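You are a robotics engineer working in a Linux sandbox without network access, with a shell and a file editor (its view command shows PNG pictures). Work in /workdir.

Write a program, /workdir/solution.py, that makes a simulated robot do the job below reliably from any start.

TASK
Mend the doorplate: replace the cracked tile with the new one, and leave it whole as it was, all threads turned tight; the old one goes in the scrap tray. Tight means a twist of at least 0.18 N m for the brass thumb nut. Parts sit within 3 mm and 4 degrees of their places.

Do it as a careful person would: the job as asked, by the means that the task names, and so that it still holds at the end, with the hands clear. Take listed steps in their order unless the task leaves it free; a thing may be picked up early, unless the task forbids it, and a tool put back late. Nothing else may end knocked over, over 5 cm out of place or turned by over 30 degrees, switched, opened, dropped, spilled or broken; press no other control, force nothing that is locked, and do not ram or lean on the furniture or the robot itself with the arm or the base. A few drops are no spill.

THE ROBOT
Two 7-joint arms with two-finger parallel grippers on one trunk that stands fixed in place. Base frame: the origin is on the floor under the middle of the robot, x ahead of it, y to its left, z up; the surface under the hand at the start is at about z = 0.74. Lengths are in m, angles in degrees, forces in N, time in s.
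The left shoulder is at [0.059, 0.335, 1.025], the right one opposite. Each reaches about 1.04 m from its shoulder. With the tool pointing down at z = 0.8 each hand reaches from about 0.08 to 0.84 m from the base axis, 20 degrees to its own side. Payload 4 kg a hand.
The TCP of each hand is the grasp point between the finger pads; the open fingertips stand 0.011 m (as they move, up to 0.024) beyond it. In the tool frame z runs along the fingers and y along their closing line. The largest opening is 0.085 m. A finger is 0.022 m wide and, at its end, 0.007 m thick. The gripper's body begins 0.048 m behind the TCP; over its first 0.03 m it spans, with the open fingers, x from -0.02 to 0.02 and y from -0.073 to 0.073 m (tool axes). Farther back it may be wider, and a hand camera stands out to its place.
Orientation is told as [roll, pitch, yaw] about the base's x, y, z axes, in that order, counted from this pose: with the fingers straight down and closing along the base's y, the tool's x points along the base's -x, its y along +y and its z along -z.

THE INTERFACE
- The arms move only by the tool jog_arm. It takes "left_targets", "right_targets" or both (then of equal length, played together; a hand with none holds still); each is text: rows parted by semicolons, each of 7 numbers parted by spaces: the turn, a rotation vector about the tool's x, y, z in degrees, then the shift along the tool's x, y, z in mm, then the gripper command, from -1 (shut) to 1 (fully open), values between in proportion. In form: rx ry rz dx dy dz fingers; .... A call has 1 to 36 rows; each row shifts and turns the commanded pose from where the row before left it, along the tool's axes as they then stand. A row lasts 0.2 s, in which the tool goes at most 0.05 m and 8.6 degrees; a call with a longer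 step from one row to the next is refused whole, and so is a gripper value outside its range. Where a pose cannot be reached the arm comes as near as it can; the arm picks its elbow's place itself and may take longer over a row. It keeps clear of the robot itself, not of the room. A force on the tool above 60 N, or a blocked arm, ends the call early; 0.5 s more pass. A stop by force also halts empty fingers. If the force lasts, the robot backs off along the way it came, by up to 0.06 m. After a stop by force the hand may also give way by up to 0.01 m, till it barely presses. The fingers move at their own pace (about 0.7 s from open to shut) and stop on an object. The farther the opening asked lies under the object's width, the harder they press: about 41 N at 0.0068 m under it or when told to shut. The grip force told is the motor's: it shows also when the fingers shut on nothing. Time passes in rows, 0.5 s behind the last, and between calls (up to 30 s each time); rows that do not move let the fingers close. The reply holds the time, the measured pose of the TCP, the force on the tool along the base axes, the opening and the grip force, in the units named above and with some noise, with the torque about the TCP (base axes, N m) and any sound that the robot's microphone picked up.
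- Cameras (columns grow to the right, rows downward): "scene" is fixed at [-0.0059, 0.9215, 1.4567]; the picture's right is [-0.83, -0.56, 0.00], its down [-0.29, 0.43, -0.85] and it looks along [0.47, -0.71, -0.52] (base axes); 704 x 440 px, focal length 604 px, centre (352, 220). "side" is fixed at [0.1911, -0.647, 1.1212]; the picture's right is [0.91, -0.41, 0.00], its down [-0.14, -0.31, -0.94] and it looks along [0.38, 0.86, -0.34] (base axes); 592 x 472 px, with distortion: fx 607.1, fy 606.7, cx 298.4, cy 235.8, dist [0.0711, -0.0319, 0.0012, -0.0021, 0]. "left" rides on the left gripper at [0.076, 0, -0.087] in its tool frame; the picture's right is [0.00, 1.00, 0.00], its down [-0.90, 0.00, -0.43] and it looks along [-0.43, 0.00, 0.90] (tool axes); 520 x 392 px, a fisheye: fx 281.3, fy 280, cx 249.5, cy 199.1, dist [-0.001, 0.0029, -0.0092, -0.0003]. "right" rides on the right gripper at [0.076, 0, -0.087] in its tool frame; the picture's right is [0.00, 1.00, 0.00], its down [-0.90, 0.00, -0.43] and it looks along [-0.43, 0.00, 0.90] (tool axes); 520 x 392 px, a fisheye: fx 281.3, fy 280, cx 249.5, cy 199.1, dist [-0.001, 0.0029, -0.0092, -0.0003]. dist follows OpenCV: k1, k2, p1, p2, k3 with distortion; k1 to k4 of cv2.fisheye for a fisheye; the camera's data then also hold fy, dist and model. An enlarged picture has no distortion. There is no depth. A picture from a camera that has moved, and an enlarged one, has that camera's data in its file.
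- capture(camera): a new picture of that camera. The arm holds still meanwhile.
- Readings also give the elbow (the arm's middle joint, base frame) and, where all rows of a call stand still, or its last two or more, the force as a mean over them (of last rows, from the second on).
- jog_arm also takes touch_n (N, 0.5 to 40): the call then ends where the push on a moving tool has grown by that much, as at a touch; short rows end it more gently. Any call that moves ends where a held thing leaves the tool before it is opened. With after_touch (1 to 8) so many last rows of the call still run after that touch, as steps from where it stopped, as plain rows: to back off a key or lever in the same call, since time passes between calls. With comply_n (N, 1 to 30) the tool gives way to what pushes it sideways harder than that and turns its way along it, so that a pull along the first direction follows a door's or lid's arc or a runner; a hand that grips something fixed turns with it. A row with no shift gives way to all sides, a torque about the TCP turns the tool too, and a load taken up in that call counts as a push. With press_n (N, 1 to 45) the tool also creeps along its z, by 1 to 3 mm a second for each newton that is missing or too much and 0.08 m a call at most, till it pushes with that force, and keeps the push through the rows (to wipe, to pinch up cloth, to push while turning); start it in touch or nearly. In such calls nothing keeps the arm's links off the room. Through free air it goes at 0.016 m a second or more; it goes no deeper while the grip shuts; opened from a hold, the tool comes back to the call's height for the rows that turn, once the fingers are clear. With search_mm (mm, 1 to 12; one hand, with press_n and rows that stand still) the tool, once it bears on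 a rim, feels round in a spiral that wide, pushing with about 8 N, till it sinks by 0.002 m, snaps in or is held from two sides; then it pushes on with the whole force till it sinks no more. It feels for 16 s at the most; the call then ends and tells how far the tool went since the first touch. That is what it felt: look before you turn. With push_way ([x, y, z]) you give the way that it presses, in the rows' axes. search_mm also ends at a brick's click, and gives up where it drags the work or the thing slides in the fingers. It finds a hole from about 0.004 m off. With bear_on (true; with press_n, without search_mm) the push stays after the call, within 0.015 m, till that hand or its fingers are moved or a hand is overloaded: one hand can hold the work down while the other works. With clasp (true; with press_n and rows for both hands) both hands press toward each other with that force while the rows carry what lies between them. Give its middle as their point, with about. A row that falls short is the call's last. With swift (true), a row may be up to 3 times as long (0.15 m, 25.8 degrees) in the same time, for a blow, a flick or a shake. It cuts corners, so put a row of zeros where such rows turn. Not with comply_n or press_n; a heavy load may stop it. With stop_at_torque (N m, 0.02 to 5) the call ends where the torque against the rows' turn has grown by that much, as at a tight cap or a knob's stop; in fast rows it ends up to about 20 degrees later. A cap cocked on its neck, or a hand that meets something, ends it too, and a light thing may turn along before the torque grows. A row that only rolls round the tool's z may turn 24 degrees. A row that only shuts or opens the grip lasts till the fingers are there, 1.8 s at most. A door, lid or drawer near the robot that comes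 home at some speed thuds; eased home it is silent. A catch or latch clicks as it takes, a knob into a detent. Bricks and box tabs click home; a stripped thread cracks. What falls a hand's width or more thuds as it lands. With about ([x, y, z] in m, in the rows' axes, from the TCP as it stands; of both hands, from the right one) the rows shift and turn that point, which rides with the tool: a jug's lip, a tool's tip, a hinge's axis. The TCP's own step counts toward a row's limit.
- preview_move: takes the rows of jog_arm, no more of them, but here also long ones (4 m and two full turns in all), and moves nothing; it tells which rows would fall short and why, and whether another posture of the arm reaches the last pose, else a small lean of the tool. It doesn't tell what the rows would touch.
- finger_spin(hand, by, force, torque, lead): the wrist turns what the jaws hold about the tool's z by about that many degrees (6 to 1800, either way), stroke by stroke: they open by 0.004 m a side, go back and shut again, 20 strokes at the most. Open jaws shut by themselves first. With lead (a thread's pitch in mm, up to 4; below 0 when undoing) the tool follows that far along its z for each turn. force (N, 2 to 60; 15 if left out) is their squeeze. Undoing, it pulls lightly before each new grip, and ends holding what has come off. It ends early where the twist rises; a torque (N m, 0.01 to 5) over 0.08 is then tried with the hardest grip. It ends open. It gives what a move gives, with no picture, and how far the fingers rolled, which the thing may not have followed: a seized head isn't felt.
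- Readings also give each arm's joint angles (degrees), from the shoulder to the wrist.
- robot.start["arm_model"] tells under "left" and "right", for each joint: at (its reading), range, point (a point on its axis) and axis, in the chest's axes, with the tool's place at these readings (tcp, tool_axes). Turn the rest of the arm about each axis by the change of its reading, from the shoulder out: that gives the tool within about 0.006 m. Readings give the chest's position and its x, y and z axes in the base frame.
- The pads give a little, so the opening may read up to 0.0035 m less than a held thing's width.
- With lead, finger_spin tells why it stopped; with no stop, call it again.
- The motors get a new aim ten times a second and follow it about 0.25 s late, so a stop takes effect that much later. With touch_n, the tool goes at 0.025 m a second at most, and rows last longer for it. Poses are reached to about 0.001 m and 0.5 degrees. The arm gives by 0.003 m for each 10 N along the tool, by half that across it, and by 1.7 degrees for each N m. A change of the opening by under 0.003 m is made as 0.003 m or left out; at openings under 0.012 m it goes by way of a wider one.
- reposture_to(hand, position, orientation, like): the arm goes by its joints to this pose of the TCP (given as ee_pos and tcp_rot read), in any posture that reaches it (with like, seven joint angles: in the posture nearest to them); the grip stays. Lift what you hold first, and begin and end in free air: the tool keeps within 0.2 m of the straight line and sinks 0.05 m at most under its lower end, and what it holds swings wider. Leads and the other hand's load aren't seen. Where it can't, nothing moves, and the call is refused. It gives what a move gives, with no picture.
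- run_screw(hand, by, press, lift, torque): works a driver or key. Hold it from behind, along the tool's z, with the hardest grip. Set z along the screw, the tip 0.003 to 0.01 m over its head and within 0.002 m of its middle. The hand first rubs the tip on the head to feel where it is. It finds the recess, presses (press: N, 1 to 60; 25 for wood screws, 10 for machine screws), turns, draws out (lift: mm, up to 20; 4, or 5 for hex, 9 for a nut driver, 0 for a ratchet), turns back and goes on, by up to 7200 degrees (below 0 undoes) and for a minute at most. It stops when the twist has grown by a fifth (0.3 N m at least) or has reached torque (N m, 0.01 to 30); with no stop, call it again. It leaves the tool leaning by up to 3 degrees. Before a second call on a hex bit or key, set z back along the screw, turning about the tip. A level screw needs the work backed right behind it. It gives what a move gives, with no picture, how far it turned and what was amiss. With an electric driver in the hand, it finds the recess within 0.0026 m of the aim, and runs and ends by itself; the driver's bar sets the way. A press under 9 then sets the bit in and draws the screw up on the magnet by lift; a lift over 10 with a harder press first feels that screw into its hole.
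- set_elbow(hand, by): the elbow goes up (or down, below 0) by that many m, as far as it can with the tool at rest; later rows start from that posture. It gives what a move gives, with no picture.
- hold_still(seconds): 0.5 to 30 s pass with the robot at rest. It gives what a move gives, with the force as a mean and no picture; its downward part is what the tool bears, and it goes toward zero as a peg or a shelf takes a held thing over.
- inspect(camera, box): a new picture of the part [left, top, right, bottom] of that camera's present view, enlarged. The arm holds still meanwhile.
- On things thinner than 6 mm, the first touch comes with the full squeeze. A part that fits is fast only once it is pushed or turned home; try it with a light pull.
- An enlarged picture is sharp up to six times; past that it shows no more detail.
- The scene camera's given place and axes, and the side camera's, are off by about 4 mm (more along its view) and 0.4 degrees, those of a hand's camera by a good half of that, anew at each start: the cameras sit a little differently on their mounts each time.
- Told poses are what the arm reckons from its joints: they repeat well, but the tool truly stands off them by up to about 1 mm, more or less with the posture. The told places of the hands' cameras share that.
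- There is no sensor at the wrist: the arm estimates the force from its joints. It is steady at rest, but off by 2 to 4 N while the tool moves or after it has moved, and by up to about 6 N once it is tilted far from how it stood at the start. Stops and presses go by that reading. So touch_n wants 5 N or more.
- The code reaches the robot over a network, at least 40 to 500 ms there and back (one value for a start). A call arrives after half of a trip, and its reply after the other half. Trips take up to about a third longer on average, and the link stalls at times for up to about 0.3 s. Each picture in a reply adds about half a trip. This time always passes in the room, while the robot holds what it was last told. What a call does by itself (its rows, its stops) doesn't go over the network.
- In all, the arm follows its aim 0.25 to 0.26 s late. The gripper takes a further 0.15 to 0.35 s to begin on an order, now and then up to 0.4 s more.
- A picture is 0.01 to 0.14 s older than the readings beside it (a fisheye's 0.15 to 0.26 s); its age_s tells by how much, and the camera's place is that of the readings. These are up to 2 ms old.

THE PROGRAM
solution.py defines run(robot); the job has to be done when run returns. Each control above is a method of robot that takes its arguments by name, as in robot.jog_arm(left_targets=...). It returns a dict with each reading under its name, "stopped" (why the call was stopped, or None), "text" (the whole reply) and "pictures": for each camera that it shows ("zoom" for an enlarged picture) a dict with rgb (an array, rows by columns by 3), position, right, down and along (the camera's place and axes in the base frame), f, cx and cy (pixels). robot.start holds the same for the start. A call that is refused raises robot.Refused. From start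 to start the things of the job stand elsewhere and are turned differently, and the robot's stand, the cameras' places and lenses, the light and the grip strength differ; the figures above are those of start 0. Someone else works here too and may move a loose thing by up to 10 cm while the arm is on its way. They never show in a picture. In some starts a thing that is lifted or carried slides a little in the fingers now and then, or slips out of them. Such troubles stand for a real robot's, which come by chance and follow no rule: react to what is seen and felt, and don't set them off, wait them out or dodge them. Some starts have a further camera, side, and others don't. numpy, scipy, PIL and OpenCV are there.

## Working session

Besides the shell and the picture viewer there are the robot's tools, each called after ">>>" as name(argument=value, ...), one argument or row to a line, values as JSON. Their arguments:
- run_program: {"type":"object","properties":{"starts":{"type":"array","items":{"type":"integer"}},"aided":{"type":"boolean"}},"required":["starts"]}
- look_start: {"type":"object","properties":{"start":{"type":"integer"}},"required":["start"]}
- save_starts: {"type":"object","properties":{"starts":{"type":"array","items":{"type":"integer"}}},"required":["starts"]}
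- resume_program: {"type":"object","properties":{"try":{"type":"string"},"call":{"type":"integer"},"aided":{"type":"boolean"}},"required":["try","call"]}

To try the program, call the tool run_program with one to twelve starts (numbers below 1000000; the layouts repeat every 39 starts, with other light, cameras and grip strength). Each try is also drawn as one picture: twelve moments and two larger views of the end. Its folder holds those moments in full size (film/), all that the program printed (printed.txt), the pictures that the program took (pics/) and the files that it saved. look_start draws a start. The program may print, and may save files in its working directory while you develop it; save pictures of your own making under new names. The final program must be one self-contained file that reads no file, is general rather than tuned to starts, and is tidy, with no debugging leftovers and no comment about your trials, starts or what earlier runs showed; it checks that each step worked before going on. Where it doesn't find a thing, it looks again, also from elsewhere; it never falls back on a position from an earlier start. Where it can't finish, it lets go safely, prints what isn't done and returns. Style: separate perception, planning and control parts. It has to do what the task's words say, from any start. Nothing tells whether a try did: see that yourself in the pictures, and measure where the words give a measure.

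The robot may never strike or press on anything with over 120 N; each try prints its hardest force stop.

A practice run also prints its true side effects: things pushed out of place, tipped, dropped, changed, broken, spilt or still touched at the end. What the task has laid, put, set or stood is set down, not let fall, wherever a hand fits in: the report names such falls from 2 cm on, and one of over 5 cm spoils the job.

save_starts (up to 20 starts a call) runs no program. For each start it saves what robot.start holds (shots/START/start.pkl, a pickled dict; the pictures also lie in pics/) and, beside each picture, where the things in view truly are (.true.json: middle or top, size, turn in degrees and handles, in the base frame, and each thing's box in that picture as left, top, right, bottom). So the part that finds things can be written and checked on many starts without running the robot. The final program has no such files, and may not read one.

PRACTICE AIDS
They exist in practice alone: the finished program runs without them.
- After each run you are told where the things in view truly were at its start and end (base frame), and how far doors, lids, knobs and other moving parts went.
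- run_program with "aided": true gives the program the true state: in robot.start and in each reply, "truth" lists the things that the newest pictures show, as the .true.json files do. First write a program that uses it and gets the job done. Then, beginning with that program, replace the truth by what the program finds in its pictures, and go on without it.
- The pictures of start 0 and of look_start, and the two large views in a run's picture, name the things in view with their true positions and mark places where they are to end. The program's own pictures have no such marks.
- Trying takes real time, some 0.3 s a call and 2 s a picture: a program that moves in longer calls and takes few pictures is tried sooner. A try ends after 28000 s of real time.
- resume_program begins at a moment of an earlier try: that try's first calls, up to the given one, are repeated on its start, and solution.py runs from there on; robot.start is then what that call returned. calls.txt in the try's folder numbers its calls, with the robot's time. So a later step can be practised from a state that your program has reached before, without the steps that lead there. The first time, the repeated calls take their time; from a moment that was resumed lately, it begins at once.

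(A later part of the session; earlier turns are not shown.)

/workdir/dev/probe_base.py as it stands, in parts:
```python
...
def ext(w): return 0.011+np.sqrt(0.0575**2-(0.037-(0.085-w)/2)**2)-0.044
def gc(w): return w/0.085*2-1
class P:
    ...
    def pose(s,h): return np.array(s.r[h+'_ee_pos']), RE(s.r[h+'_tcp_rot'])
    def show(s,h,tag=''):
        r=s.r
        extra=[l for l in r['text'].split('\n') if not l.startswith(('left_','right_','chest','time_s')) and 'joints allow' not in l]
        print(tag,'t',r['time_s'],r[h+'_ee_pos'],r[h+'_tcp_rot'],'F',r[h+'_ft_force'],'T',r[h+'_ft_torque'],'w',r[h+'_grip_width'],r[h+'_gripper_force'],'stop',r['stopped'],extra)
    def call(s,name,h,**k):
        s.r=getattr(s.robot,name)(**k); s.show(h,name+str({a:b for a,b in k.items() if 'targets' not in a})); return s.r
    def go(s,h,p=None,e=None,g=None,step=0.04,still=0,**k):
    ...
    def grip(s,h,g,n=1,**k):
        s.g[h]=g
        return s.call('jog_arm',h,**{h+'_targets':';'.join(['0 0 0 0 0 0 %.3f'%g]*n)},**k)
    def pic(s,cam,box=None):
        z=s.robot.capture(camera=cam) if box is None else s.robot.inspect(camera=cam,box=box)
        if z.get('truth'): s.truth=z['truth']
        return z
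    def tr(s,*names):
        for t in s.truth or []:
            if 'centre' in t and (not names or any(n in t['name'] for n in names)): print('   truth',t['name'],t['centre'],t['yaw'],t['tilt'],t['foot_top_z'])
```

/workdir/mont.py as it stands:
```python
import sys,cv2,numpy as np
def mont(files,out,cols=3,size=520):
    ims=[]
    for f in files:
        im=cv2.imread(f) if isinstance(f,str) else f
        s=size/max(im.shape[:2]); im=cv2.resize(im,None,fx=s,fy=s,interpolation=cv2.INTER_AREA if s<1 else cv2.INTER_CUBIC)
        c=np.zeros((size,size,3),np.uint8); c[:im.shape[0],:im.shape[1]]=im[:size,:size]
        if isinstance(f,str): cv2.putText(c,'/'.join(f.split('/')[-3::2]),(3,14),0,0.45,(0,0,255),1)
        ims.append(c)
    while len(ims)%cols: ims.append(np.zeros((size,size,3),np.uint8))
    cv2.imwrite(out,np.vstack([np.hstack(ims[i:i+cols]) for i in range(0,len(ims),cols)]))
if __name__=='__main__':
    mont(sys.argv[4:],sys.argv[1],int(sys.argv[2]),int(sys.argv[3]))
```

View /workdir/pics/m.png

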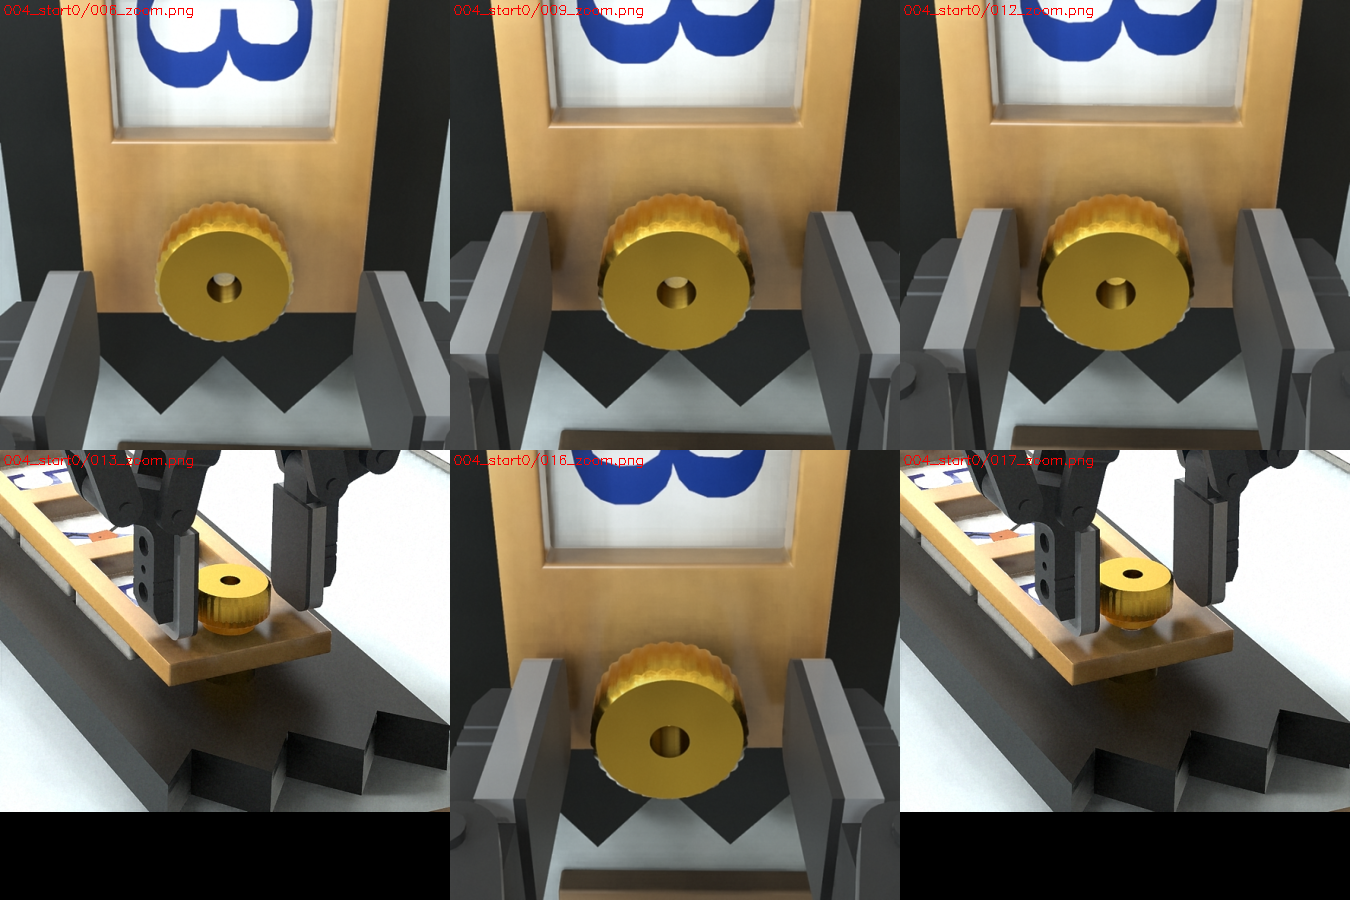

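>>> resume_program(
  try="006_start0",
  call=62,
  aided=true,
)

```text
start 0: the program ran to its end; ended at 296 s after 43 calls; force stops 0; side effects: tiled nut is still touched; picture: runs/007_start0/film.png
truly, at the start (base frame, m): doorplate back middle [0.53, 0.012, 0.762], turned -91.0 degrees; new tile middle [0.483, -0.213, 0.752], turned -20.0 degrees; number five tile middle [0.53, 0.061, 0.758], turned -91.0 degrees; number three tile middle [0.529, -0.037, 0.758], turned -91.0 degrees; tile frame middle [0.53, 0.012, 0.769], turned -91.0 degrees; brass thumb nut middle [0.531, 0.103, 0.78], turned -91.0 degrees; brass thumb nut middle [0.528, -0.079, 0.78], turned -91.0 degrees; cracked tile middle [0.53, 0.012, 0.758], turned -91.0 degrees; scrap tray top [0.561, 0.283, 0.744], turned -79.0 degrees; scrap tray middle [0.561, 0.283, 0.752], turned -79.0 degrees; tile board middle [0.584, -0.306, 0.748], turned -93.0 degrees; doorplate leaflet middle [0.794, 0.101, 0.873], turned -86.0 degrees
truly, at the end (base frame, m): doorplate back middle [0.531, 0.01, 0.762], turned -90.0 degrees; new tile middle [0.483, -0.213, 0.752], turned -20.0 degrees; number five tile middle [0.531, 0.059, 0.758], turned -90.0 degrees; number three tile middle [0.532, -0.039, 0.758], turned -90.0 degrees; tile frame middle [0.531, 0.01, 0.769], turned -90.0 degrees; brass thumb nut middle [0.531, 0.101, 0.817], turned -111.0 degrees; brass thumb nut middle [0.421, -0.119, 0.747], turned -159.0 degrees; cracked tile middle [0.531, 0.01, 0.758], turned -90.0 degrees; scrap tray top [0.561, 0.283, 0.744], turned -79.0 degrees; scrap tray middle [0.561, 0.283, 0.752], turned -79.0 degrees; doorplate leaflet middle [0.794, 0.101, 0.873], turned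 -86.0 degrees; tile board middle [0.584, -0.306, 0.748], turned -93.0 degrees
lies on the row's line, as far along as the tool got ["stopped in row 5 (right hand): the force on the tool changed by as much as was asked; the commanded pose now lies on the row's line, as far along as the tool got"]
jog_arm{} t 185.3 [0.4207, -0.1206, 0.7671] [-0.2, -0.3, 88.9] F [0.3, -2.0, 4.2] T [0.2, 0.01, -0.09] w 0.0404 0.0 stop None []
jog_arm{} t 186.5 [0.4196, -0.1192, 0.8403] [-0.3, -0.3, 88.9] F [1.1, -1.8, 2.0] T [0.21, 0.14, -0.13] w 0.0404 0.0 stop None []
   truth brass thumb nut [0.529, 0.102, 0.78] -90.0 0 [0.773, 0.788]
   truth brass thumb nut [0.421, -0.119, 0.747] -159.0 0 [0.74, 0.755]
jog_arm{} t 192.2 [0.5308, 0.1018, 0.8381] [-0.4, -0.2, -99.8] F [0.6, -2.8, 1.7] T [0.25, 0.02, -0.16] w 0.0345 0.0 stop None []
jog_arm{} t 197.4 [0.5299, 0.1025, 0.8383] [-0.3, -0.2, 89.6] F [1.5, -0.6, 1.4] T [0.08, 0.07, -0.11] w 0.0345 0.0 stop None []
jog_arm{} t 199.2 [0.5302, 0.1016, 0.7992] [0.1, 0.0, 90.2] F [1.9, -1.3, 2.5] T [0.18, 0.12, -0.04] w 0.0345 0.1 stop None []
jog_arm{} t 210.9 [0.53, 0.1019, 0.8007] [-0.1, 0.2, 89.9] F [1.0, -1.6, 1.6] T [0.21, 0.08, -0.11] w 0.0328 0.0 stop None []
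jog_arm{} t 222.5 [0.5301, 0.1023, 0.8023] [-0.1, 0.2, 89.9] F [1.9, -1.4, 1.8] T [0.14, 0.14, -0.21] w 0.0328 0.1 stop None []
jog_arm{} t 234.9 [0.5305, 0.1009, 0.8026] [0.1, 0.0, 90.2] F [1.6, -1.7, 1.9] T [0.17, 0.14, -0.09] w 0.0331 0.0 stop None []
jog_arm{} t 246.3 [0.5303, 0.102, 0.8046] [0.0, 0.0, 90.1] F [1.0, -2.2, 1.6] T [0.21, 0.04, -0.04] w 0.0331 0.1 stop None []
jog_arm{} t 257.7 [0.5303, 0.1021, 0.8056] [0.0, -0.1, 90.2] F [0.1, -0.5, 3.6] T [0.05, -0.12, -0.15] w 0.0331 0.1 stop None []
jog_arm{} t 269.4 [0.5302, 0.1017, 0.807] [0.0, 0.2, 90.0] F [1.8, -2.1, 1.6] T [0.27, 0.05, -0.08] w 0.0331 0.0 stop None []
jog_arm{} t 280.8 [0.5299, 0.1018, 0.8081] [0.0, 0.2, 90.2] F [1.8, -1.6, 1.5] T [0.24, 0.15, -0.07] w 0.0331 0.0 stop None []
jog_arm{} t 292.2 [0.5306, 0.1017, 0.8094] [-0.1, -0.1, 90.0] F [1.1, -1.3, 2.4] T [0.07, 0.03, -0.09] w 0.0331 0.0 stop None []
jog_arm{} t 293.6 [0.5307, 0.1016, 0.8094] [0.0, -0.1, 90.2] F [1.4, -1.3, 2.3] T [0.05, 0.07, -0.09] w 0.0241 32.0 stop None []
jog_arm{'touch_n': 8} t 295.8 [0.5307, 0.1015, 0.8398] [0.0, -0.1, 90.2] F [0.6, -1.9, 0.0] T [0.2, 0.02, -0.22] w 0.0241 31.4 stop None []
   truth doorplate back [0.531, 0.01, 0.762] -90.0 0 [0.74, 0.784]
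   truth brass thumb nut [0.531, 0.101, 0.817] -111.0 0 [0.809, 0.824]
   truth brass thumb nut [0.421, -0.119, 0.747] -159.0 0 [0.74, 0.755]
```

```bash
cd /workdir; head -34 runs/007*/printed.txt | cut -c1-200;  python3 mont.py pics/m.png 3 450 runs/007*/pics/*zoom.png
```

```text
jog_arm{} t 158.2 [0.5281, -0.0804, 0.8059] [0.0, 0.2, 89.4] F [0.2, -1.4, 2.0] T [0.07, 0.02, -0.17] w 0.0241 31.7 stop None []
jog_arm{} t 159.8 [0.5282, -0.08, 0.8364] [0.0, 0.2, 89.4] F [2.2, -0.9, 2.0] T [0.12, 0.18, -0.26] w 0.0241 31.4 stop None []
   truth doorplate back [0.529, 0.011, 0.762] -90.0 0 [0.74, 0.784]
   truth brass thumb nut [0.529, 0.102, 0.78] -90.0 0 [0.773, 0.788]
   truth brass thumb nut [0.528, -0.079, 0.816] -159.0 0 [0.809, 0.824]
tiny
[0, 0, 0] jog_arm{} t 161.6 [0.528, -0.0803, 0.8359] [0.0, 0.2, 89.4] F [2.1, -1.3, 1.8] T [0.16, 0.14, -0.24] w 0.0241 31.6 stop None []
[0, 0, 0] jog_arm{} t 162.6 [0.528, -0.0803, 0.8359] [0.0, 0.2, 89.4] F [2.1, -1.2, 1.8] T [0.16, 0.14, -0.23] w 0.0241 31.4 stop None []
[0.3, 0, 0] jog_arm{} t 163.6 [0.528, -0.0803, 0.8359] [0.0, 0.2, 89.4] F [2.1, -1.2, 1.8] T [0.16, 0.15, -0.23] w 0.0241 31.8 stop None []
[0.3, 0, 0] jog_arm{} t 164.7 [0.528, -0.0803, 0.8359] [0.0, 0.2, 89.4] F [2.1, -1.2, 1.8] T [0.15, 0.14, -0.23] w 0.0241 31.9 stop None []
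[0.3, 0, 0] jog_arm{} t 165.6 [0.5288, -0.0812, 0.8359] [0.0, 0.2, 89.4] F [2.0, -0.9, 2.0] T [0.12, 0.2, -0.18] w 0.0241 31.3 stop None []
[0.3, 0, 0] jog_arm{} t 166.6 [0.5287, -0.0811, 0.8359] [0.0, 0.2, 89.4] F [2.0, -0.9, 2.0] T [0.13, 0.21, -0.18] w 0.0241 31.7 stop None []
[-0.3, 0, 0] jog_arm{} t 167.6 [0.5287, -0.0811, 0.8359] [0.0, 0.2, 89.4] F [2.0, -1.0, 2.0] T [0.14, 0.21, -0.17] w 0.0241 32.0 stop None []
[-0.3, 0, 0] jog_arm{} t 168.6 [0.5287, -0.0811, 0.8359] [0.0, 0.2, 89.4] F [2.0, -1.0, 2.0] T [0.13, 0.21, -0.17] w 0.0241 31.3 stop None []
[0, 0.3, 0] jog_arm{} t 169.6 [0.528, -0.0802, 0.8356] [0.0, 0.2, 89.4] F [1.7, -1.9, 2.1] T [0.23, 0.15, -0.16] w 0.0241 31.4 stop None []
[0, 0.3, 0] jog_arm{} t 170.6 [0.5273, -0.081, 0.8353] [0.0, 0.2, 89.4] F [2.0, -1.6, 1.7] T [0.18, 0.23, -0.15] w 0.0241 31.8 stop None []
[0, 0.3, 0] jog_arm{} t 171.6 [0.5274, -0.0809, 0.8354] [0.0, 0.2, 89.4] F [2.2, -1.6, 1.8] T [0.18, 0.24, -0.15] w 0.0241 32.0 stop None []
[0, 0, 0.3] jog_arm{} t 172.7 [0.5274, -0.0809, 0.8354] [0.0, 0.2, 89.4] F [2.1, -1.7, 1.6] T [0.2, 0.23, -0.15] w 0.0241 31.9 stop None []
[0, 0, 0.3] jog_arm{} t 173.7 [0.5274, -0.0809, 0.8354] [0.0, 0.2, 89.4] F [2.1, -1.6, 1.7] T [0.18, 0.24, -0.15] w 0.0241 31.8 stop None []
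[0, 0, 0.3] jog_arm{} t 174.7 [0.5274, -0.0809, 0.8354] [0.0, 0.2, 89.4] F [2.1, -1.6, 1.7] T [0.19, 0.25, -0.16] w 0.0241 31.7 stop None []
[0, 0, -5] jog_arm{} t 175.6 [0.527, -0.0809, 0.8398] [0.0, 0.3, 89.4] F [2.0, -1.2, 0.7] T [0.14, 0.28, -0.2] w 0.0241 31.7 stop None []
[0, 0, 5] jog_arm{} t 176.7 [0.5275, -0.0809, 0.8347] [0.0, 0.2, 89.4] F [2.5, -0.4, 2.2] T [-0.06, 0.38, -0.08] w 0.0241 32.0 stop None []
[0, 0, -5] jog_arm{} t 177.7 [0.5272, -0.0807, 0.8399] [0.0, 0.2, 89.4] F [2.3, -0.9, 0.8] T [0.13, 0.33, -0.21] w 0.0241 31.8 stop None []
[0, 0, 5] jog_arm{} t 178.7 [0.5274, -0.0811, 0.8348] [0.0, 0.2, 89.4] F [2.5, -1.3, 2.3] T [0.13, 0.25, -0.09] w 0.0241 32.3 stop None []
jog_arm{} t 180.1 [0.419, -0.1195, 0.83] [-0.3, -0.3, 88.9] F [2.4, -0.6, 0.8] T [-0.02, 0.29, -0.1] w 0.0241 32.1 stop None []
jog_arm{} t 181.5 [0.4202, -0.12, 0.7746] [-0.2, -0.3, 88.9] F [1.5, -2.8, 3.0] T [0.44, 0.14, -0.07] w 0.0241 31.5 stop None []
jog_arm{'touch_n': 5} t 183.3 [0.4207, -0.1207, 0.7671] [-0.1, -0.3, 88.9] F [0.3, -2.1, 4.2] T [0.17, 0.01, -0.09] w 0.0241 31.6 stop stopped in row 5 (right hand): the force on the tool changed by a
jog_arm{} t 185.3 [0.4207, -0.1206, 0.7671] [-0.2, -0.3, 88.9] F [0.3, -2.0, 4.2] T [0.2, 0.01, -0.09] w 0.0404 0.0 stop None []
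jog_arm{} t 186.5 [0.4196, -0.1192, 0.8403] [-0.3, -0.3, 88.9] F [1.1, -1.8, 2.0] T [0.21, 0.14, -0.13] w 0.0404 0.0 stop None []
   truth brass thumb nut [0.529, 0.102, 0.78] -90.0 0 [0.773, 0.788]
   truth brass thumb nut [0.421, -0.119, 0.747] -159.0 0 [0.74, 0.755]
jog_arm{} t 192.2 [0.5308, 0.1018, 0.8381] [-0.4, -0.2, -99.8] F [0.6, -2.8, 1.7] T [0.25, 0.02, -0.16] w 0.0345 0.0 stop None []
jog_arm{} t 197.4 [0.5299, 0.1025, 0.8383] [-0.3, -0.2, 89.6] F [1.5, -0.6, 1.4] T [0.08, 0.07, -0.11] w 0.0345 0.0 stop None []
jog_arm{} t 199.2 [0.5302, 0.1016, 0.7992] [0.1, 0.0, 90.2] F [1.9, -1.3, 2.5] T [0.18, 0.12, -0.04] w 0.0345 0.1 stop None []
```

View /workdir/pics/m.png

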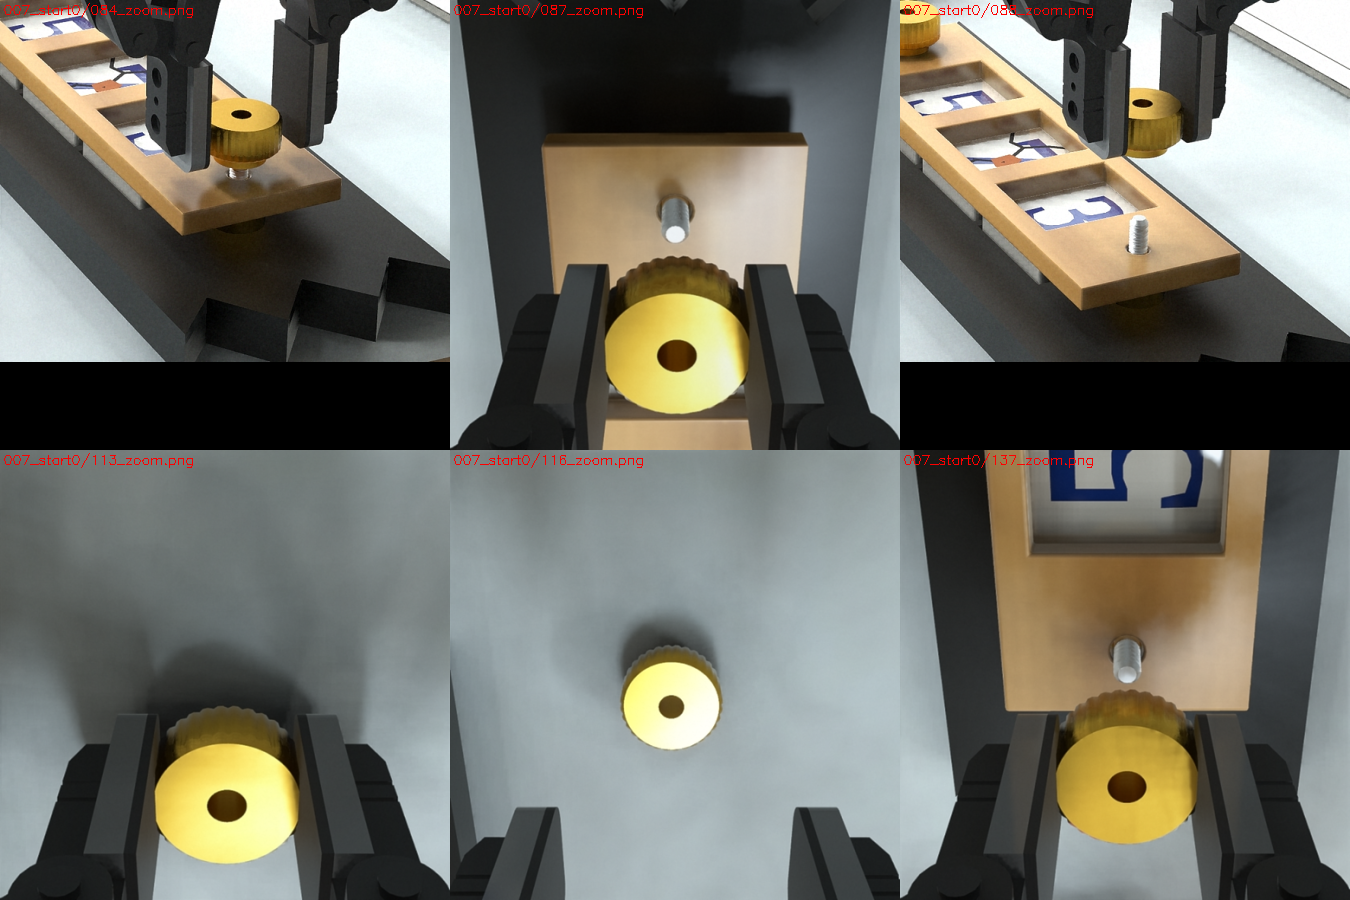

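```bash
cd /workdir; tail -2 runs/007*/calls.txt; cat dev/probe_base.py > solution.py; cat >> solution.py <<'E'
def run(robot):
    s=P(robot); h='right'; s.g[h]=gc(0.018)
    s.go(h,[0.42,-0.18,0.84],[0,0,89])
    s.go(h,[0.42,-0.18,0.775])
    s.go(h,[0.42,-0.18,0.760],touch_n=5,step=0.003)
    s.grip(h,gc(0.04))
    s.go(h,[0.42,-0.18,0.86],g=gc(0.075))
    s.go(h,[0.531,0.01,0.88],[0,0,-180])
    s.go(h,[0.531,0.01,0.88],[0,0,-90])
    s.pic(h,[130,20,370,260])
    s.go(h,[0.531,0.01,0.80])
    s.go(h,[0.531,0.01,0.7655+ext(0.058)-0.002])
    s.grip(h,gc(0.050))
    s.pic(h,[100,60,400,360]); s.pic('side',[260,250,420,370])
    s.go(h,[0.531,0.01,0.82],step=0.005,touch_n=8)
    s.pic(h,[100,60,400,360]); s.pic('side',[260,230,420,350]); s.tr('frame','tile','back')
    s.go(h,[0.41,0.03,0.82],[0,0,-90])
    s.go(h,[0.41,0.03,0.77])
    s.go(h,[0.41,0.03,0.755],touch_n=5,step=0.003)
    s.grip(h,gc(0.075))
    s.go(h,[0.41,0.03,0.88])
    s.go(h,[0.55,0.01,0.88],[0,0,0])
    s.pic(h,[100,40,400,265]);s.pic('side',[260,250,420,370]); s.tr('frame','tile','back')
    s.go(h,[0.531,0.01,0.84],[0,0,-90],g=gc(0.066))
    s.go(h,[0.531,0.01,0.755+ext(0.05)])
    s.grip(h,gc(0.043))
    s.pic(h,[130,100,370,340]); s.pic('side',[280,260,400,350])
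    s.go(h,[0.531,0.01,0.82],step=0.005,touch_n=8)
    s.pic(h,[130,80,370,320]); s.pic('side',[280,260,400,350]); s.tr('tile')
    s.go(h,[0.55,0.01,0.86],[0,0,0])
    s.pic(h,[170,90,330,250])
E
```

```text
104 295.8 s jog_arm
105 296.1 s inspect
```

>>> resume_program(
  try="007_start0",
  call=105,
  aided=true,
)

```text
start 0: the program ran to its end; ended at 347 s after 34 calls; force stops 0; side effects: tiled cracked is still touched; picture: runs/008_start0/film.png
truly, at the start (base frame, m): doorplate back middle [0.53, 0.012, 0.762], turned -91.0 degrees; new tile middle [0.483, -0.213, 0.752], turned -20.0 degrees; number five tile middle [0.53, 0.061, 0.758], turned -91.0 degrees; number three tile middle [0.529, -0.037, 0.758], turned -91.0 degrees; tile frame middle [0.53, 0.012, 0.769], turned -91.0 degrees; brass thumb nut middle [0.531, 0.103, 0.78], turned -91.0 degrees; brass thumb nut middle [0.528, -0.079, 0.78], turned -91.0 degrees; cracked tile middle [0.53, 0.012, 0.758], turned -91.0 degrees; scrap tray top [0.561, 0.283, 0.744], turned -79.0 degrees; scrap tray middle [0.561, 0.283, 0.752], turned -79.0 degrees; tile board middle [0.584, -0.306, 0.748], turned -93.0 degrees; doorplate leaflet middle [0.794, 0.101, 0.873], turned -86.0 degrees
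truly, at the end (base frame, m): doorplate back middle [0.531, 0.01, 0.762], turned -90.0 degrees; new tile middle [0.483, -0.213, 0.752], turned -20.0 degrees; number five tile middle [0.531, 0.059, 0.758], turned -90.0 degrees; number three tile middle [0.532, -0.039, 0.758], turned -90.0 degrees; tile frame middle [0.411, 0.03, 0.744], turned -90.0 degrees; brass thumb nut middle [0.42, -0.18, 0.747], turned -112.0 degrees; brass thumb nut middle [0.421, -0.119, 0.747], turned -159.0 degrees; cracked tile middle [0.55, 0.01, 0.841], turned 0.0 degrees; scrap tray top [0.561, 0.283, 0.744], turned -79.0 degrees; doorplate leaflet middle [0.794, 0.101, 0.873], turned -86.0 degrees; scrap tray middle [0.561, 0.283, 0.752], turned -79.0 degrees; tile board middle [0.584, -0.306, 0.748], turned -93.0 degrees
_arm{} t 323.2 [0.4095, 0.0304, 0.7697] [-0.1, -0.2, -89.9] F [0.4, -1.3, 1.1] T [0.15, -0.04, -0.08] w 0.058 39.7 stop None []
jog_arm{'touch_n': 5} t 325.1 [0.4108, 0.0305, 0.7597] [0.0, -0.2, -89.9] F [-0.6, -1.6, 4.0] T [0.1, -0.08, -0.04] w 0.058 40.3 stop stopped in row 5 (right hand): the force on the tool changed by as much as was asked; the commanded pose now lies on the row's line, as far along as the tool got ["stopped in row 5 (right hand): the force on the tool changed by as much as was asked; the commanded pose now lies on the row's line, as far along as the tool got"]
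jog_arm{} t 326.7 [0.4108, 0.0305, 0.7597] [0.0, -0.1, -89.9] F [-0.3, -1.3, 4.0] T [0.08, -0.06, -0.03] w 0.0747 0.1 stop None []
jog_arm{} t 328.4 [0.4098, 0.029, 0.8803] [0.1, -0.1, -89.9] F [1.8, -1.5, 2.5] T [0.16, 0.14, -0.12] w 0.0747 0.0 stop None []
jog_arm{} t 331.6 [0.5504, 0.0104, 0.8791] [0.2, 0.3, 0.2] F [0.3, -2.2, 2.7] T [0.09, 0.01, -0.11] w 0.0747 0.1 stop None []
   truth doorplate back [0.531, 0.01, 0.762] -90.0 0 [0.74, 0.784]
   truth new tile [0.483, -0.213, 0.752] -20.0 13 [0.74, 0.765]
   truth number five tile [0.531, 0.059, 0.758] -90.0 0 [0.752, 0.765]
   truth number three tile [0.532, -0.039, 0.758] -90.0 0 [0.752, 0.765]
   truth tile frame [0.411, 0.03, 0.744] -90.0 0 [0.74, 0.748]
   truth cracked tile [0.531, 0.01, 0.758] -90.0 0 [0.752, 0.765]
   truth tile board [0.584, -0.306, 0.748] -93.0 0 [0.74, 0.756]
jog_arm{} t 335.8 [0.5308, 0.01, 0.8396] [-0.1, -0.1, -90.2] F [1.4, -1.6, 2.6] T [0.14, 0.17, -0.22] w 0.066 0.0 stop None []
jog_arm{} t 337.0 [0.5317, 0.0107, 0.7763] [-0.1, -0.1, -90.0] F [0.7, -1.4, 2.4] T [0.11, 0.05, -0.07] w 0.066 0.0 stop None []
jog_arm{} t 338.6 [0.5318, 0.0106, 0.7773] [0.0, -0.1, -90.0] F [0.9, -1.4, 4.5] T [0.03, 0.09, -0.13] w 0.0501 36.1 stop None []
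jog_arm{'touch_n': 8} t 342.1 [0.5301, 0.0097, 0.8188] [0.0, 0.0, -90.0] F [1.4, -0.9, 1.1] T [0.07, 0.01, -0.21] w 0.0501 35.3 stop None []
   truth new tile [0.483, -0.213, 0.752] -20.0 13 [0.74, 0.765]
   truth number five tile [0.531, 0.059, 0.758] -90.0 0 [0.752, 0.765]
   truth number three tile [0.532, -0.039, 0.758] -90.0 0 [0.752, 0.765]
   truth tile frame [0.411, 0.03, 0.744] -90.0 0 [0.74, 0.748]
   truth cracked tile [0.53, 0.009, 0.8] -90.0 0 [0.793, 0.806]
   truth tile board [0.584, -0.306, 0.748] -93.0 0 [0.74, 0.756]
jog_arm{} t 346.2 [0.5498, 0.0095, 0.8599] [0.1, -0.2, -0.1] F [1.4, -2.2, -0.5] T [0.22, 0.1, -0.23] w 0.0501 35.7 stop None []
```

```bash
cd /workdir; cut -c1-170 runs/008*/printed.txt | head -24;  python3 mont.py pics/m.png 4 450 $(ls runs/008*/pics/*zoom.png | tail -12)
```

```text
jog_arm{} t 298.7 [0.4194, -0.1806, 0.8413] [0.1, 0.5, 89.0] F [0.7, -1.5, 0.6] T [0.16, 0.11, -0.18] w 0.0241 32.0 stop None []
jog_arm{} t 299.9 [0.4199, -0.1792, 0.7748] [0.1, 0.3, 89.0] F [0.1, 0.2, 2.6] T [-0.1, -0.05, -0.12] w 0.0241 31.1 stop None []
jog_arm{'touch_n': 5} t 301.5 [0.4207, -0.18, 0.7704] [0.1, 0.4, 89.0] F [0.6, -0.4, 2.8] T [-0.06, -0.01, -0.05] w 0.0241 31.6 stop stopped in row 4 (right hand): the fo
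jog_arm{} t 302.9 [0.4201, -0.179, 0.7705] [0.1, 0.4, 89.0] F [0.9, -0.6, 2.1] T [0.08, 0.03, -0.03] w 0.0404 0.0 stop None []
jog_arm{} t 304.3 [0.4195, -0.1806, 0.8598] [-0.1, 0.3, 89.0] F [0.2, -1.5, 0.7] T [0.16, -0.21, -0.12] w 0.0751 0.0 stop None []
jog_arm{} t 307.9 [0.5316, 0.01, 0.8794] [-0.2, -0.2, 180.0] F [0.2, -1.5, 1.5] T [0.11, -0.03, -0.13] w 0.0751 0.0 stop None []
jog_arm{} t 311.1 [0.5315, 0.01, 0.8808] [0.1, -0.3, -90.1] F [0.5, -2.7, 1.4] T [0.31, 0.01, -0.17] w 0.0751 0.1 stop None []
jog_arm{} t 312.9 [0.5308, 0.0101, 0.8003] [0.1, -0.3, -90.3] F [-0.3, -2.4, 2.8] T [0.29, -0.1, -0.11] w 0.0751 0.1 stop None []
jog_arm{} t 313.9 [0.5316, 0.0106, 0.7834] [0.1, -0.3, -90.2] F [-0.1, -1.8, 1.9] T [0.2, -0.03, -0.12] w 0.0751 0.0 stop None []
jog_arm{} t 316.1 [0.5313, 0.0103, 0.7829] [0.0, -0.3, -90.3] F [0.0, -1.5, 2.1] T [0.1, -0.01, -0.16] w 0.058 40.2 stop None []
jog_arm{'touch_n': 8} t 319.4 [0.531, 0.009, 0.8195] [0.1, -0.3, -90.3] F [1.9, -2.1, 0.1] T [0.24, 0.32, -0.21] w 0.058 40.1 stop None []
   truth doorplate back [0.531, 0.01, 0.762] -90.0 0 [0.74, 0.784]
   truth new tile [0.483, -0.213, 0.752] -20.0 13 [0.74, 0.765]
   truth number five tile [0.531, 0.059, 0.758] -90.0 0 [0.752, 0.765]
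   truth number three tile [0.532, -0.039, 0.758] -90.0 0 [0.752, 0.765]
   truth tile frame [0.531, 0.009, 0.806] -90.0 0 [0.802, 0.81]
   truth cracked tile [0.531, 0.01, 0.758] -90.0 0 [0.752, 0.765]
   truth tile board [0.584, -0.306, 0.748] -93.0 0 [0.74, 0.756]
jog_arm{} t 322.1 [0.4098, 0.0296, 0.8204] [-0.1, -0.2, -89.9] F [2.4, -1.6, 0.7] T [0.21, 0.25, -0.18] w 0.058 39.9 stop None []
jog_arm{} t 323.2 [0.4095, 0.0304, 0.7697] [-0.1, -0.2, -89.9] F [0.4, -1.3, 1.1] T [0.15, -0.04, -0.08] w 0.058 39.7 stop None []
jog_arm{'touch_n': 5} t 325.1 [0.4108, 0.0305, 0.7597] [0.0, -0.2, -89.9] F [-0.6, -1.6, 4.0] T [0.1, -0.08, -0.04] w 0.058 40.3 stop stopped in row 5 (right hand): the f
jog_arm{} t 326.7 [0.4108, 0.0305, 0.7597] [0.0, -0.1, -89.9] F [-0.3, -1.3, 4.0] T [0.08, -0.06, -0.03] w 0.0747 0.1 stop None []
jog_arm{} t 328.4 [0.4098, 0.029, 0.8803] [0.1, -0.1, -89.9] F [1.8, -1.5, 2.5] T [0.16, 0.14, -0.12] w 0.0747 0.0 stop None []
jog_arm{} t 331.6 [0.5504, 0.0104, 0.8791] [0.2, 0.3, 0.2] F [0.3, -2.2, 2.7] T [0.09, 0.01, -0.11] w 0.0747 0.1 stop None []
```

View /workdir/pics/m.png

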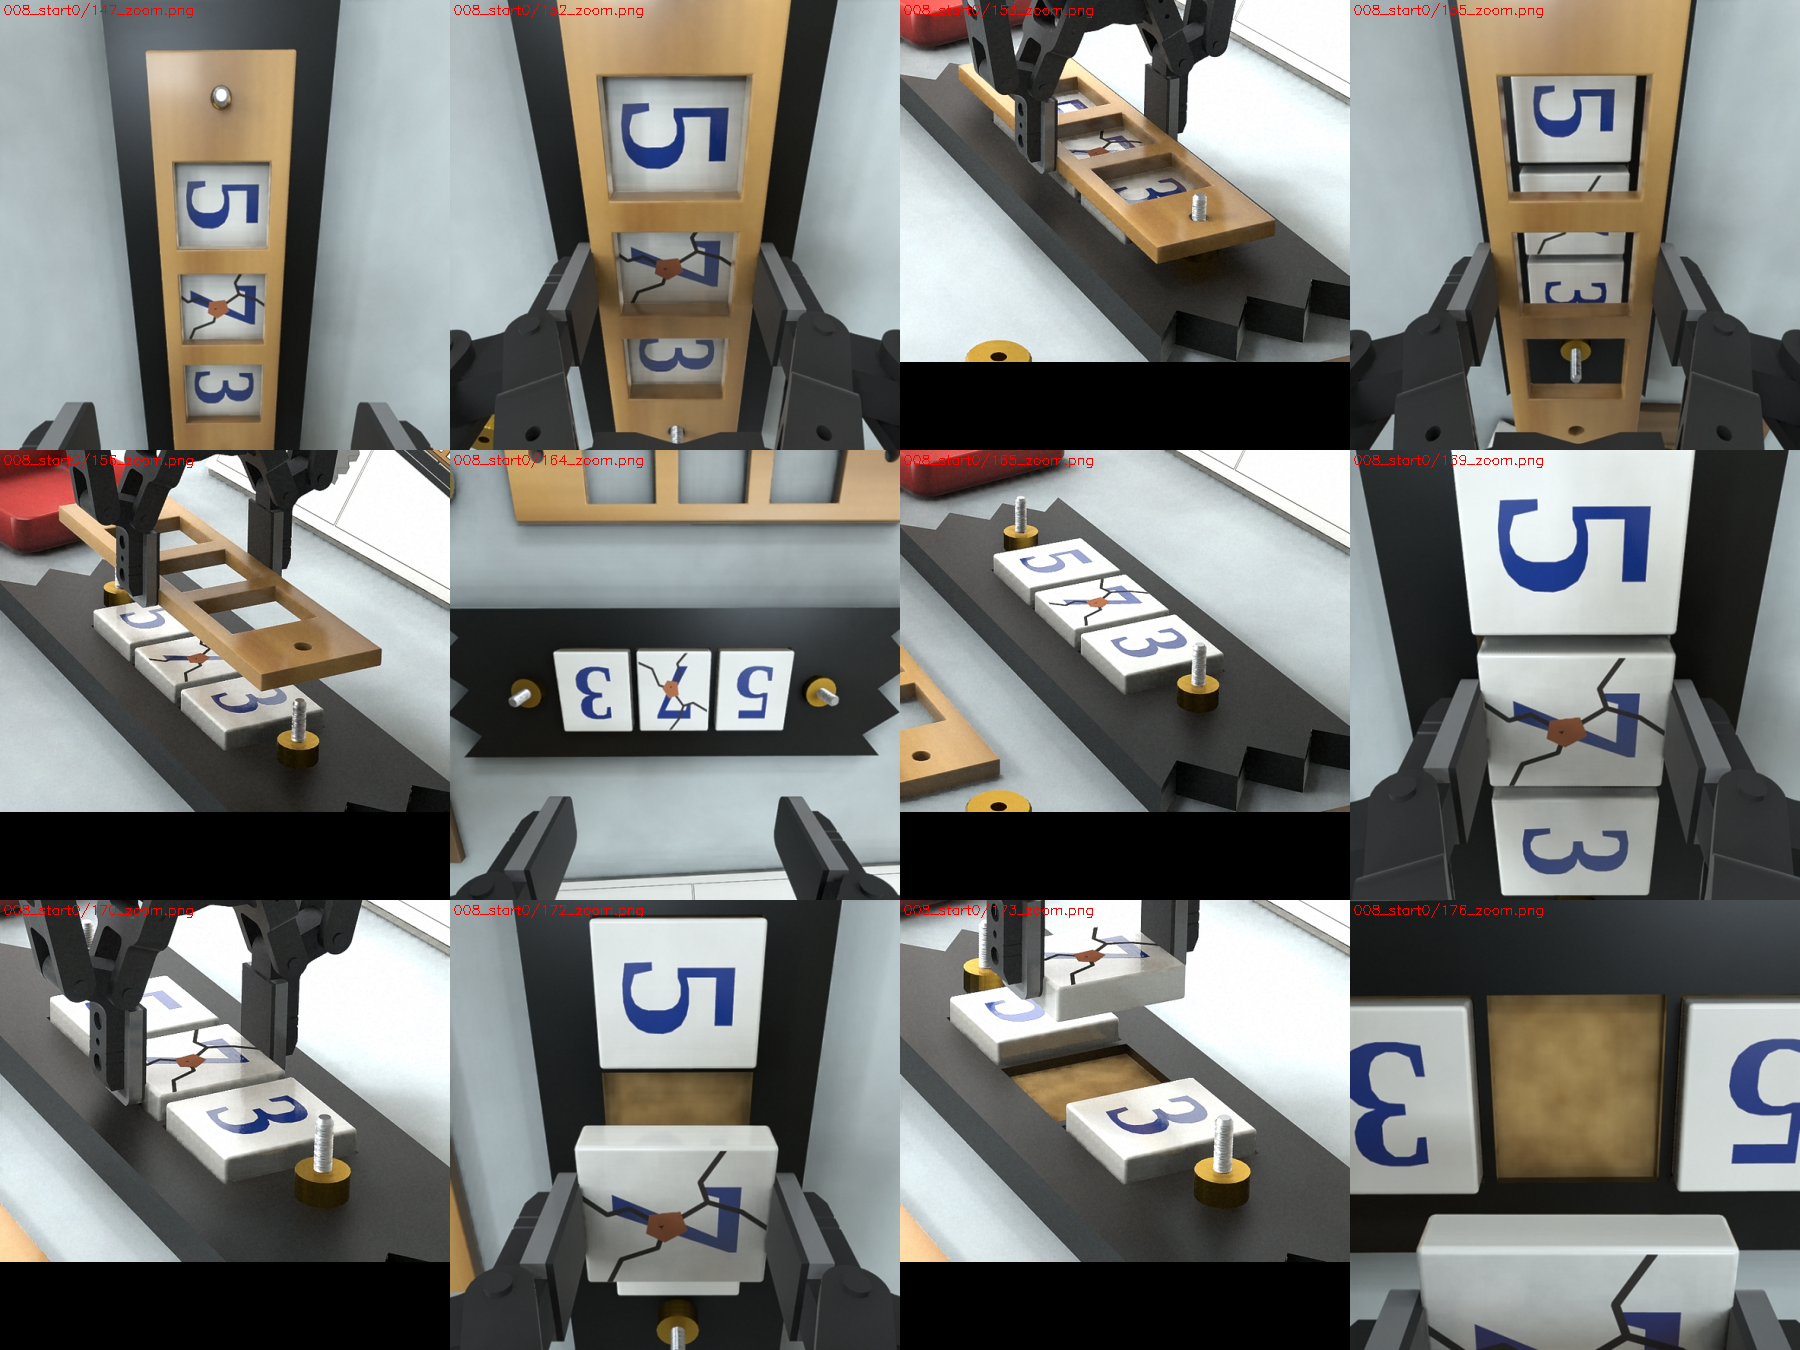

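```bash
cd /workdir; tail -1 runs/008*/calls.txt; sed -i "s/'stop',r\['stopped'\],extra)/[e[:150] for e in extra])/" dev/probe_base.py; cat dev/probe_base.py > solution.py; cat >> solution.py <<'E'
def run(robot):
    s=P(robot); h='right'; s.g[h]=gc(0.043)
    def raw(rows,**k): return s.call('jog_arm',h,**{h+'_targets':';'.join(' '.join('%.3f'%v for v in r) for r in rows)},**k)
    def still(n=5,**k): return raw([[0]*6+[s.g[h]]]*n,**k)
    s.go(h,[0.533,0.012,0.80],[0,0,-90])
    s.go(h,[0.533,0.012,0.786],[0,0,-90])
    s.go(h,[0.533,0.012,0.774],touch_n=5,step=0.002)
    s.tr('cracked','back')
    still(press_n=8,search_mm=4)
    s.pic('side',[280,260,400,350]);s.tr('cracked','back')
    s.grip(h,gc(0.066))
    s.go(h,[0.531,0.01,0.83],g=gc(0.075))
    s.go(h,[0.411,0.03,0.80],[0,0,-90])
    s.go(h,[0.411,0.03,0.7415+ext(0.058)])
    s.grip(h,gc(0.05))
    s.go(h,[0.411,0.03,0.82])
    s.go(h,[0.533,0.0115,0.82],[0,0,-90])
    s.go(h,[0.533,0.0115,0.81],[0,0,-90])
    s.go(h,[0.533,0.0115,0.783],touch_n=5,step=0.002)
    s.pic('side',[260,250,420,370]);s.tr('frame','back')
    still(press_n=8,search_mm=4)
    s.pic('side',[260,250,420,370]);s.tr('frame','back')
    p,_=s.pose(h)
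    s.go(h,[p[0],p[1],0.780],touch_n=6,step=0.002)
    s.grip(h,gc(0.075))
    s.go(h,[0.531,0.01,0.83],g=gc(0.045))
    s.pic('side',[260,250,420,370]);s.tr('frame','back','cracked')
    s.go(h,[0.421,-0.119,0.81],[0,0,0])
    s.go(h,[0.421,-0.119,0.768],[0,0,0])
    s.grip(h,gc(0.019))
    s.go(h,[0.421,-0.119,0.83])
    s.go(h,[0.533,-0.0795,0.83],[0,0,20])
    s.go(h,[0.533,-0.0795,0.818],[0,0,20])
    s.go(h,[0.533,-0.0795,0.80],touch_n=5,step=0.002)
    s.pic('side',[300,280,420,370]);s.tr('nut','back')
    still(press_n=6,search_mm=4)
    s.pic('side',[300,280,420,370]);s.tr('nut','back')
E
```

```text
139 346.5 s inspect
```

>>> resume_program(
  try="008_start0",
  call=139,
  aided=true,
)

```text
start 0: the program ran to its end; ended at 436 s after 31 calls; force stops 0; side effects: tiled back is still touched; tiled nut is still touched; picture: runs/009_start0/film.png
truly, at the start (base frame, m): doorplate back middle [0.53, 0.012, 0.762], turned -91.0 degrees; new tile middle [0.483, -0.213, 0.752], turned -20.0 degrees; number five tile middle [0.53, 0.061, 0.758], turned -91.0 degrees; number three tile middle [0.529, -0.037, 0.758], turned -91.0 degrees; tile frame middle [0.53, 0.012, 0.769], turned -91.0 degrees; brass thumb nut middle [0.531, 0.103, 0.78], turned -91.0 degrees; brass thumb nut middle [0.528, -0.079, 0.78], turned -91.0 degrees; cracked tile middle [0.53, 0.012, 0.758], turned -91.0 degrees; scrap tray top [0.561, 0.283, 0.744], turned -79.0 degrees; scrap tray middle [0.561, 0.283, 0.752], turned -79.0 degrees; tile board middle [0.584, -0.306, 0.748], turned -93.0 degrees; doorplate leaflet middle [0.794, 0.101, 0.873], turned -86.0 degrees
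truly, at the end (base frame, m): doorplate back middle [0.526, 0.022, 0.762], turned -89.0 degrees; new tile middle [0.483, -0.213, 0.752], turned -20.0 degrees; number five tile middle [0.526, 0.07, 0.758], turned -89.0 degrees; number three tile middle [0.528, -0.028, 0.758], turned -89.0 degrees; tile frame middle [0.586, 0.015, 0.755], turned -89.0 degrees; brass thumb nut middle [0.42, -0.18, 0.747], turned -112.0 degrees; brass thumb nut middle [0.536, -0.089, 0.782], turned -138.0 degrees; cracked tile middle [0.526, 0.022, 0.758], turned -90.0 degrees; scrap tray top [0.561, 0.283, 0.744], turned -79.0 degrees; tile board middle [0.584, -0.306, 0.748], turned -93.0 degrees; scrap tray middle [0.561, 0.283, 0.752], turned -79.0 degrees; doorplate leaflet middle [0.794, 0.101, 0.873], turned -86.0 degrees
.0 0 [0.784, 0.792]
jog_arm{'touch_n': 6} t 404.5 [0.5341, 0.012, 0.8041] [0.3, 0.2, -89.9] F [1.0, -1.1, 1.8] T [0.02, 0.13, -0.16] w 0.058 39.6 ["stopped in row 4 (right hand): the force on the tool changed by as much as was asked; the commanded pose now lies on the row's line, as far along as t"]
jog_arm{} t 405.9 [0.5335, 0.0116, 0.8042] [-0.1, -0.1, -90.0] F [1.6, -1.0, 1.6] T [0.09, 0.2, -0.18] w 0.076 0.0 []
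jog_arm{} t 407.5 [0.5314, 0.01, 0.8297] [-0.1, -0.1, -89.9] F [1.8, -0.6, 0.7] T [0.0, 0.2, -0.26] w 0.0449 0.0 []
   truth doorplate back [0.526, 0.016, 0.762] -89.0 0 [0.74, 0.784]
   truth tile frame [0.583, 0.011, 0.756] -89.0 26 [0.74, 0.773]
   truth cracked tile [0.527, 0.016, 0.758] -90.0 0 [0.752, 0.765]
jog_arm{} t 411.4 [0.421, -0.1191, 0.8096] [0.0, 0.1, 0.2] F [1.9, -1.6, 2.4] T [0.18, 0.21, -0.14] w 0.0449 0.0 []
jog_arm{} t 412.7 [0.4204, -0.1188, 0.767] [0.2, -0.1, -0.3] F [1.5, -1.7, 1.7] T [0.16, 0.11, -0.09] w 0.0449 0.1 []
jog_arm{} t 414.8 [0.4208, -0.1187, 0.7675] [0.2, -0.2, -0.3] F [1.1, -2.5, 1.9] T [0.26, 0.05, -0.14] w 0.0241 24.1 []
jog_arm{} t 416.1 [0.4209, -0.1187, 0.8309] [0.2, -0.2, -0.4] F [0.8, -0.7, 1.8] T [0.09, 0.04, -0.16] w 0.0241 24.0 []
jog_arm{} t 418.4 [0.5323, -0.0782, 0.829] [-0.2, 0.1, 20.2] F [0.1, -0.9, 2.8] T [-0.01, -0.13, -0.12] w 0.0241 23.8 []
jog_arm{} t 420.1 [0.5338, -0.0806, 0.8178] [-0.2, 0.1, 20.2] F [0.2, -1.4, 1.2] T [0.12, -0.03, -0.07] w 0.0241 24.4 []
jog_arm{'touch_n': 5} t 422.1 [0.533, -0.0799, 0.8113] [-0.2, 0.1, 20.2] F [-0.2, -1.5, 3.3] T [0.18, -0.07, -0.07] w 0.0241 23.9 ["stopped in row 6 (right hand): the force on the tool changed by as much as was asked; the commanded pose now lies on the row's line, as far along as t"]
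   truth doorplate back [0.526, 0.016, 0.762] -89.0 0 [0.74, 0.784]
   truth brass thumb nut [0.42, -0.18, 0.747] -112.0 0 [0.74, 0.755]
   truth brass thumb nut [0.533, -0.08, 0.791] -138.0 1 [0.784, 0.799]
jog_arm{'press_n': 6, 'search_mm': 4} t 435.3 [0.5356, -0.0895, 0.8019] [1.2, 0.2, 20.0] F [0.9, -1.6, 3.8] T [0.03, -0.01, -0.09] w 0.0241 23.5 ['the right tool went since the first touch: [0.0023, -0.0099, -0.0095]', 'stopped in row 5 (right hand): it sank and bears again, or is held from two sides; the commanded pose is now the measured one']
   truth doorplate back [0.526, 0.022, 0.762] -89.0 0 [0.74, 0.784]
   truth brass thumb nut [0.42, -0.18, 0.747] -112.0 0 [0.74, 0.755]
   truth brass thumb nut [0.536, -0.089, 0.782] -138.0 2 [0.774, 0.79]
```

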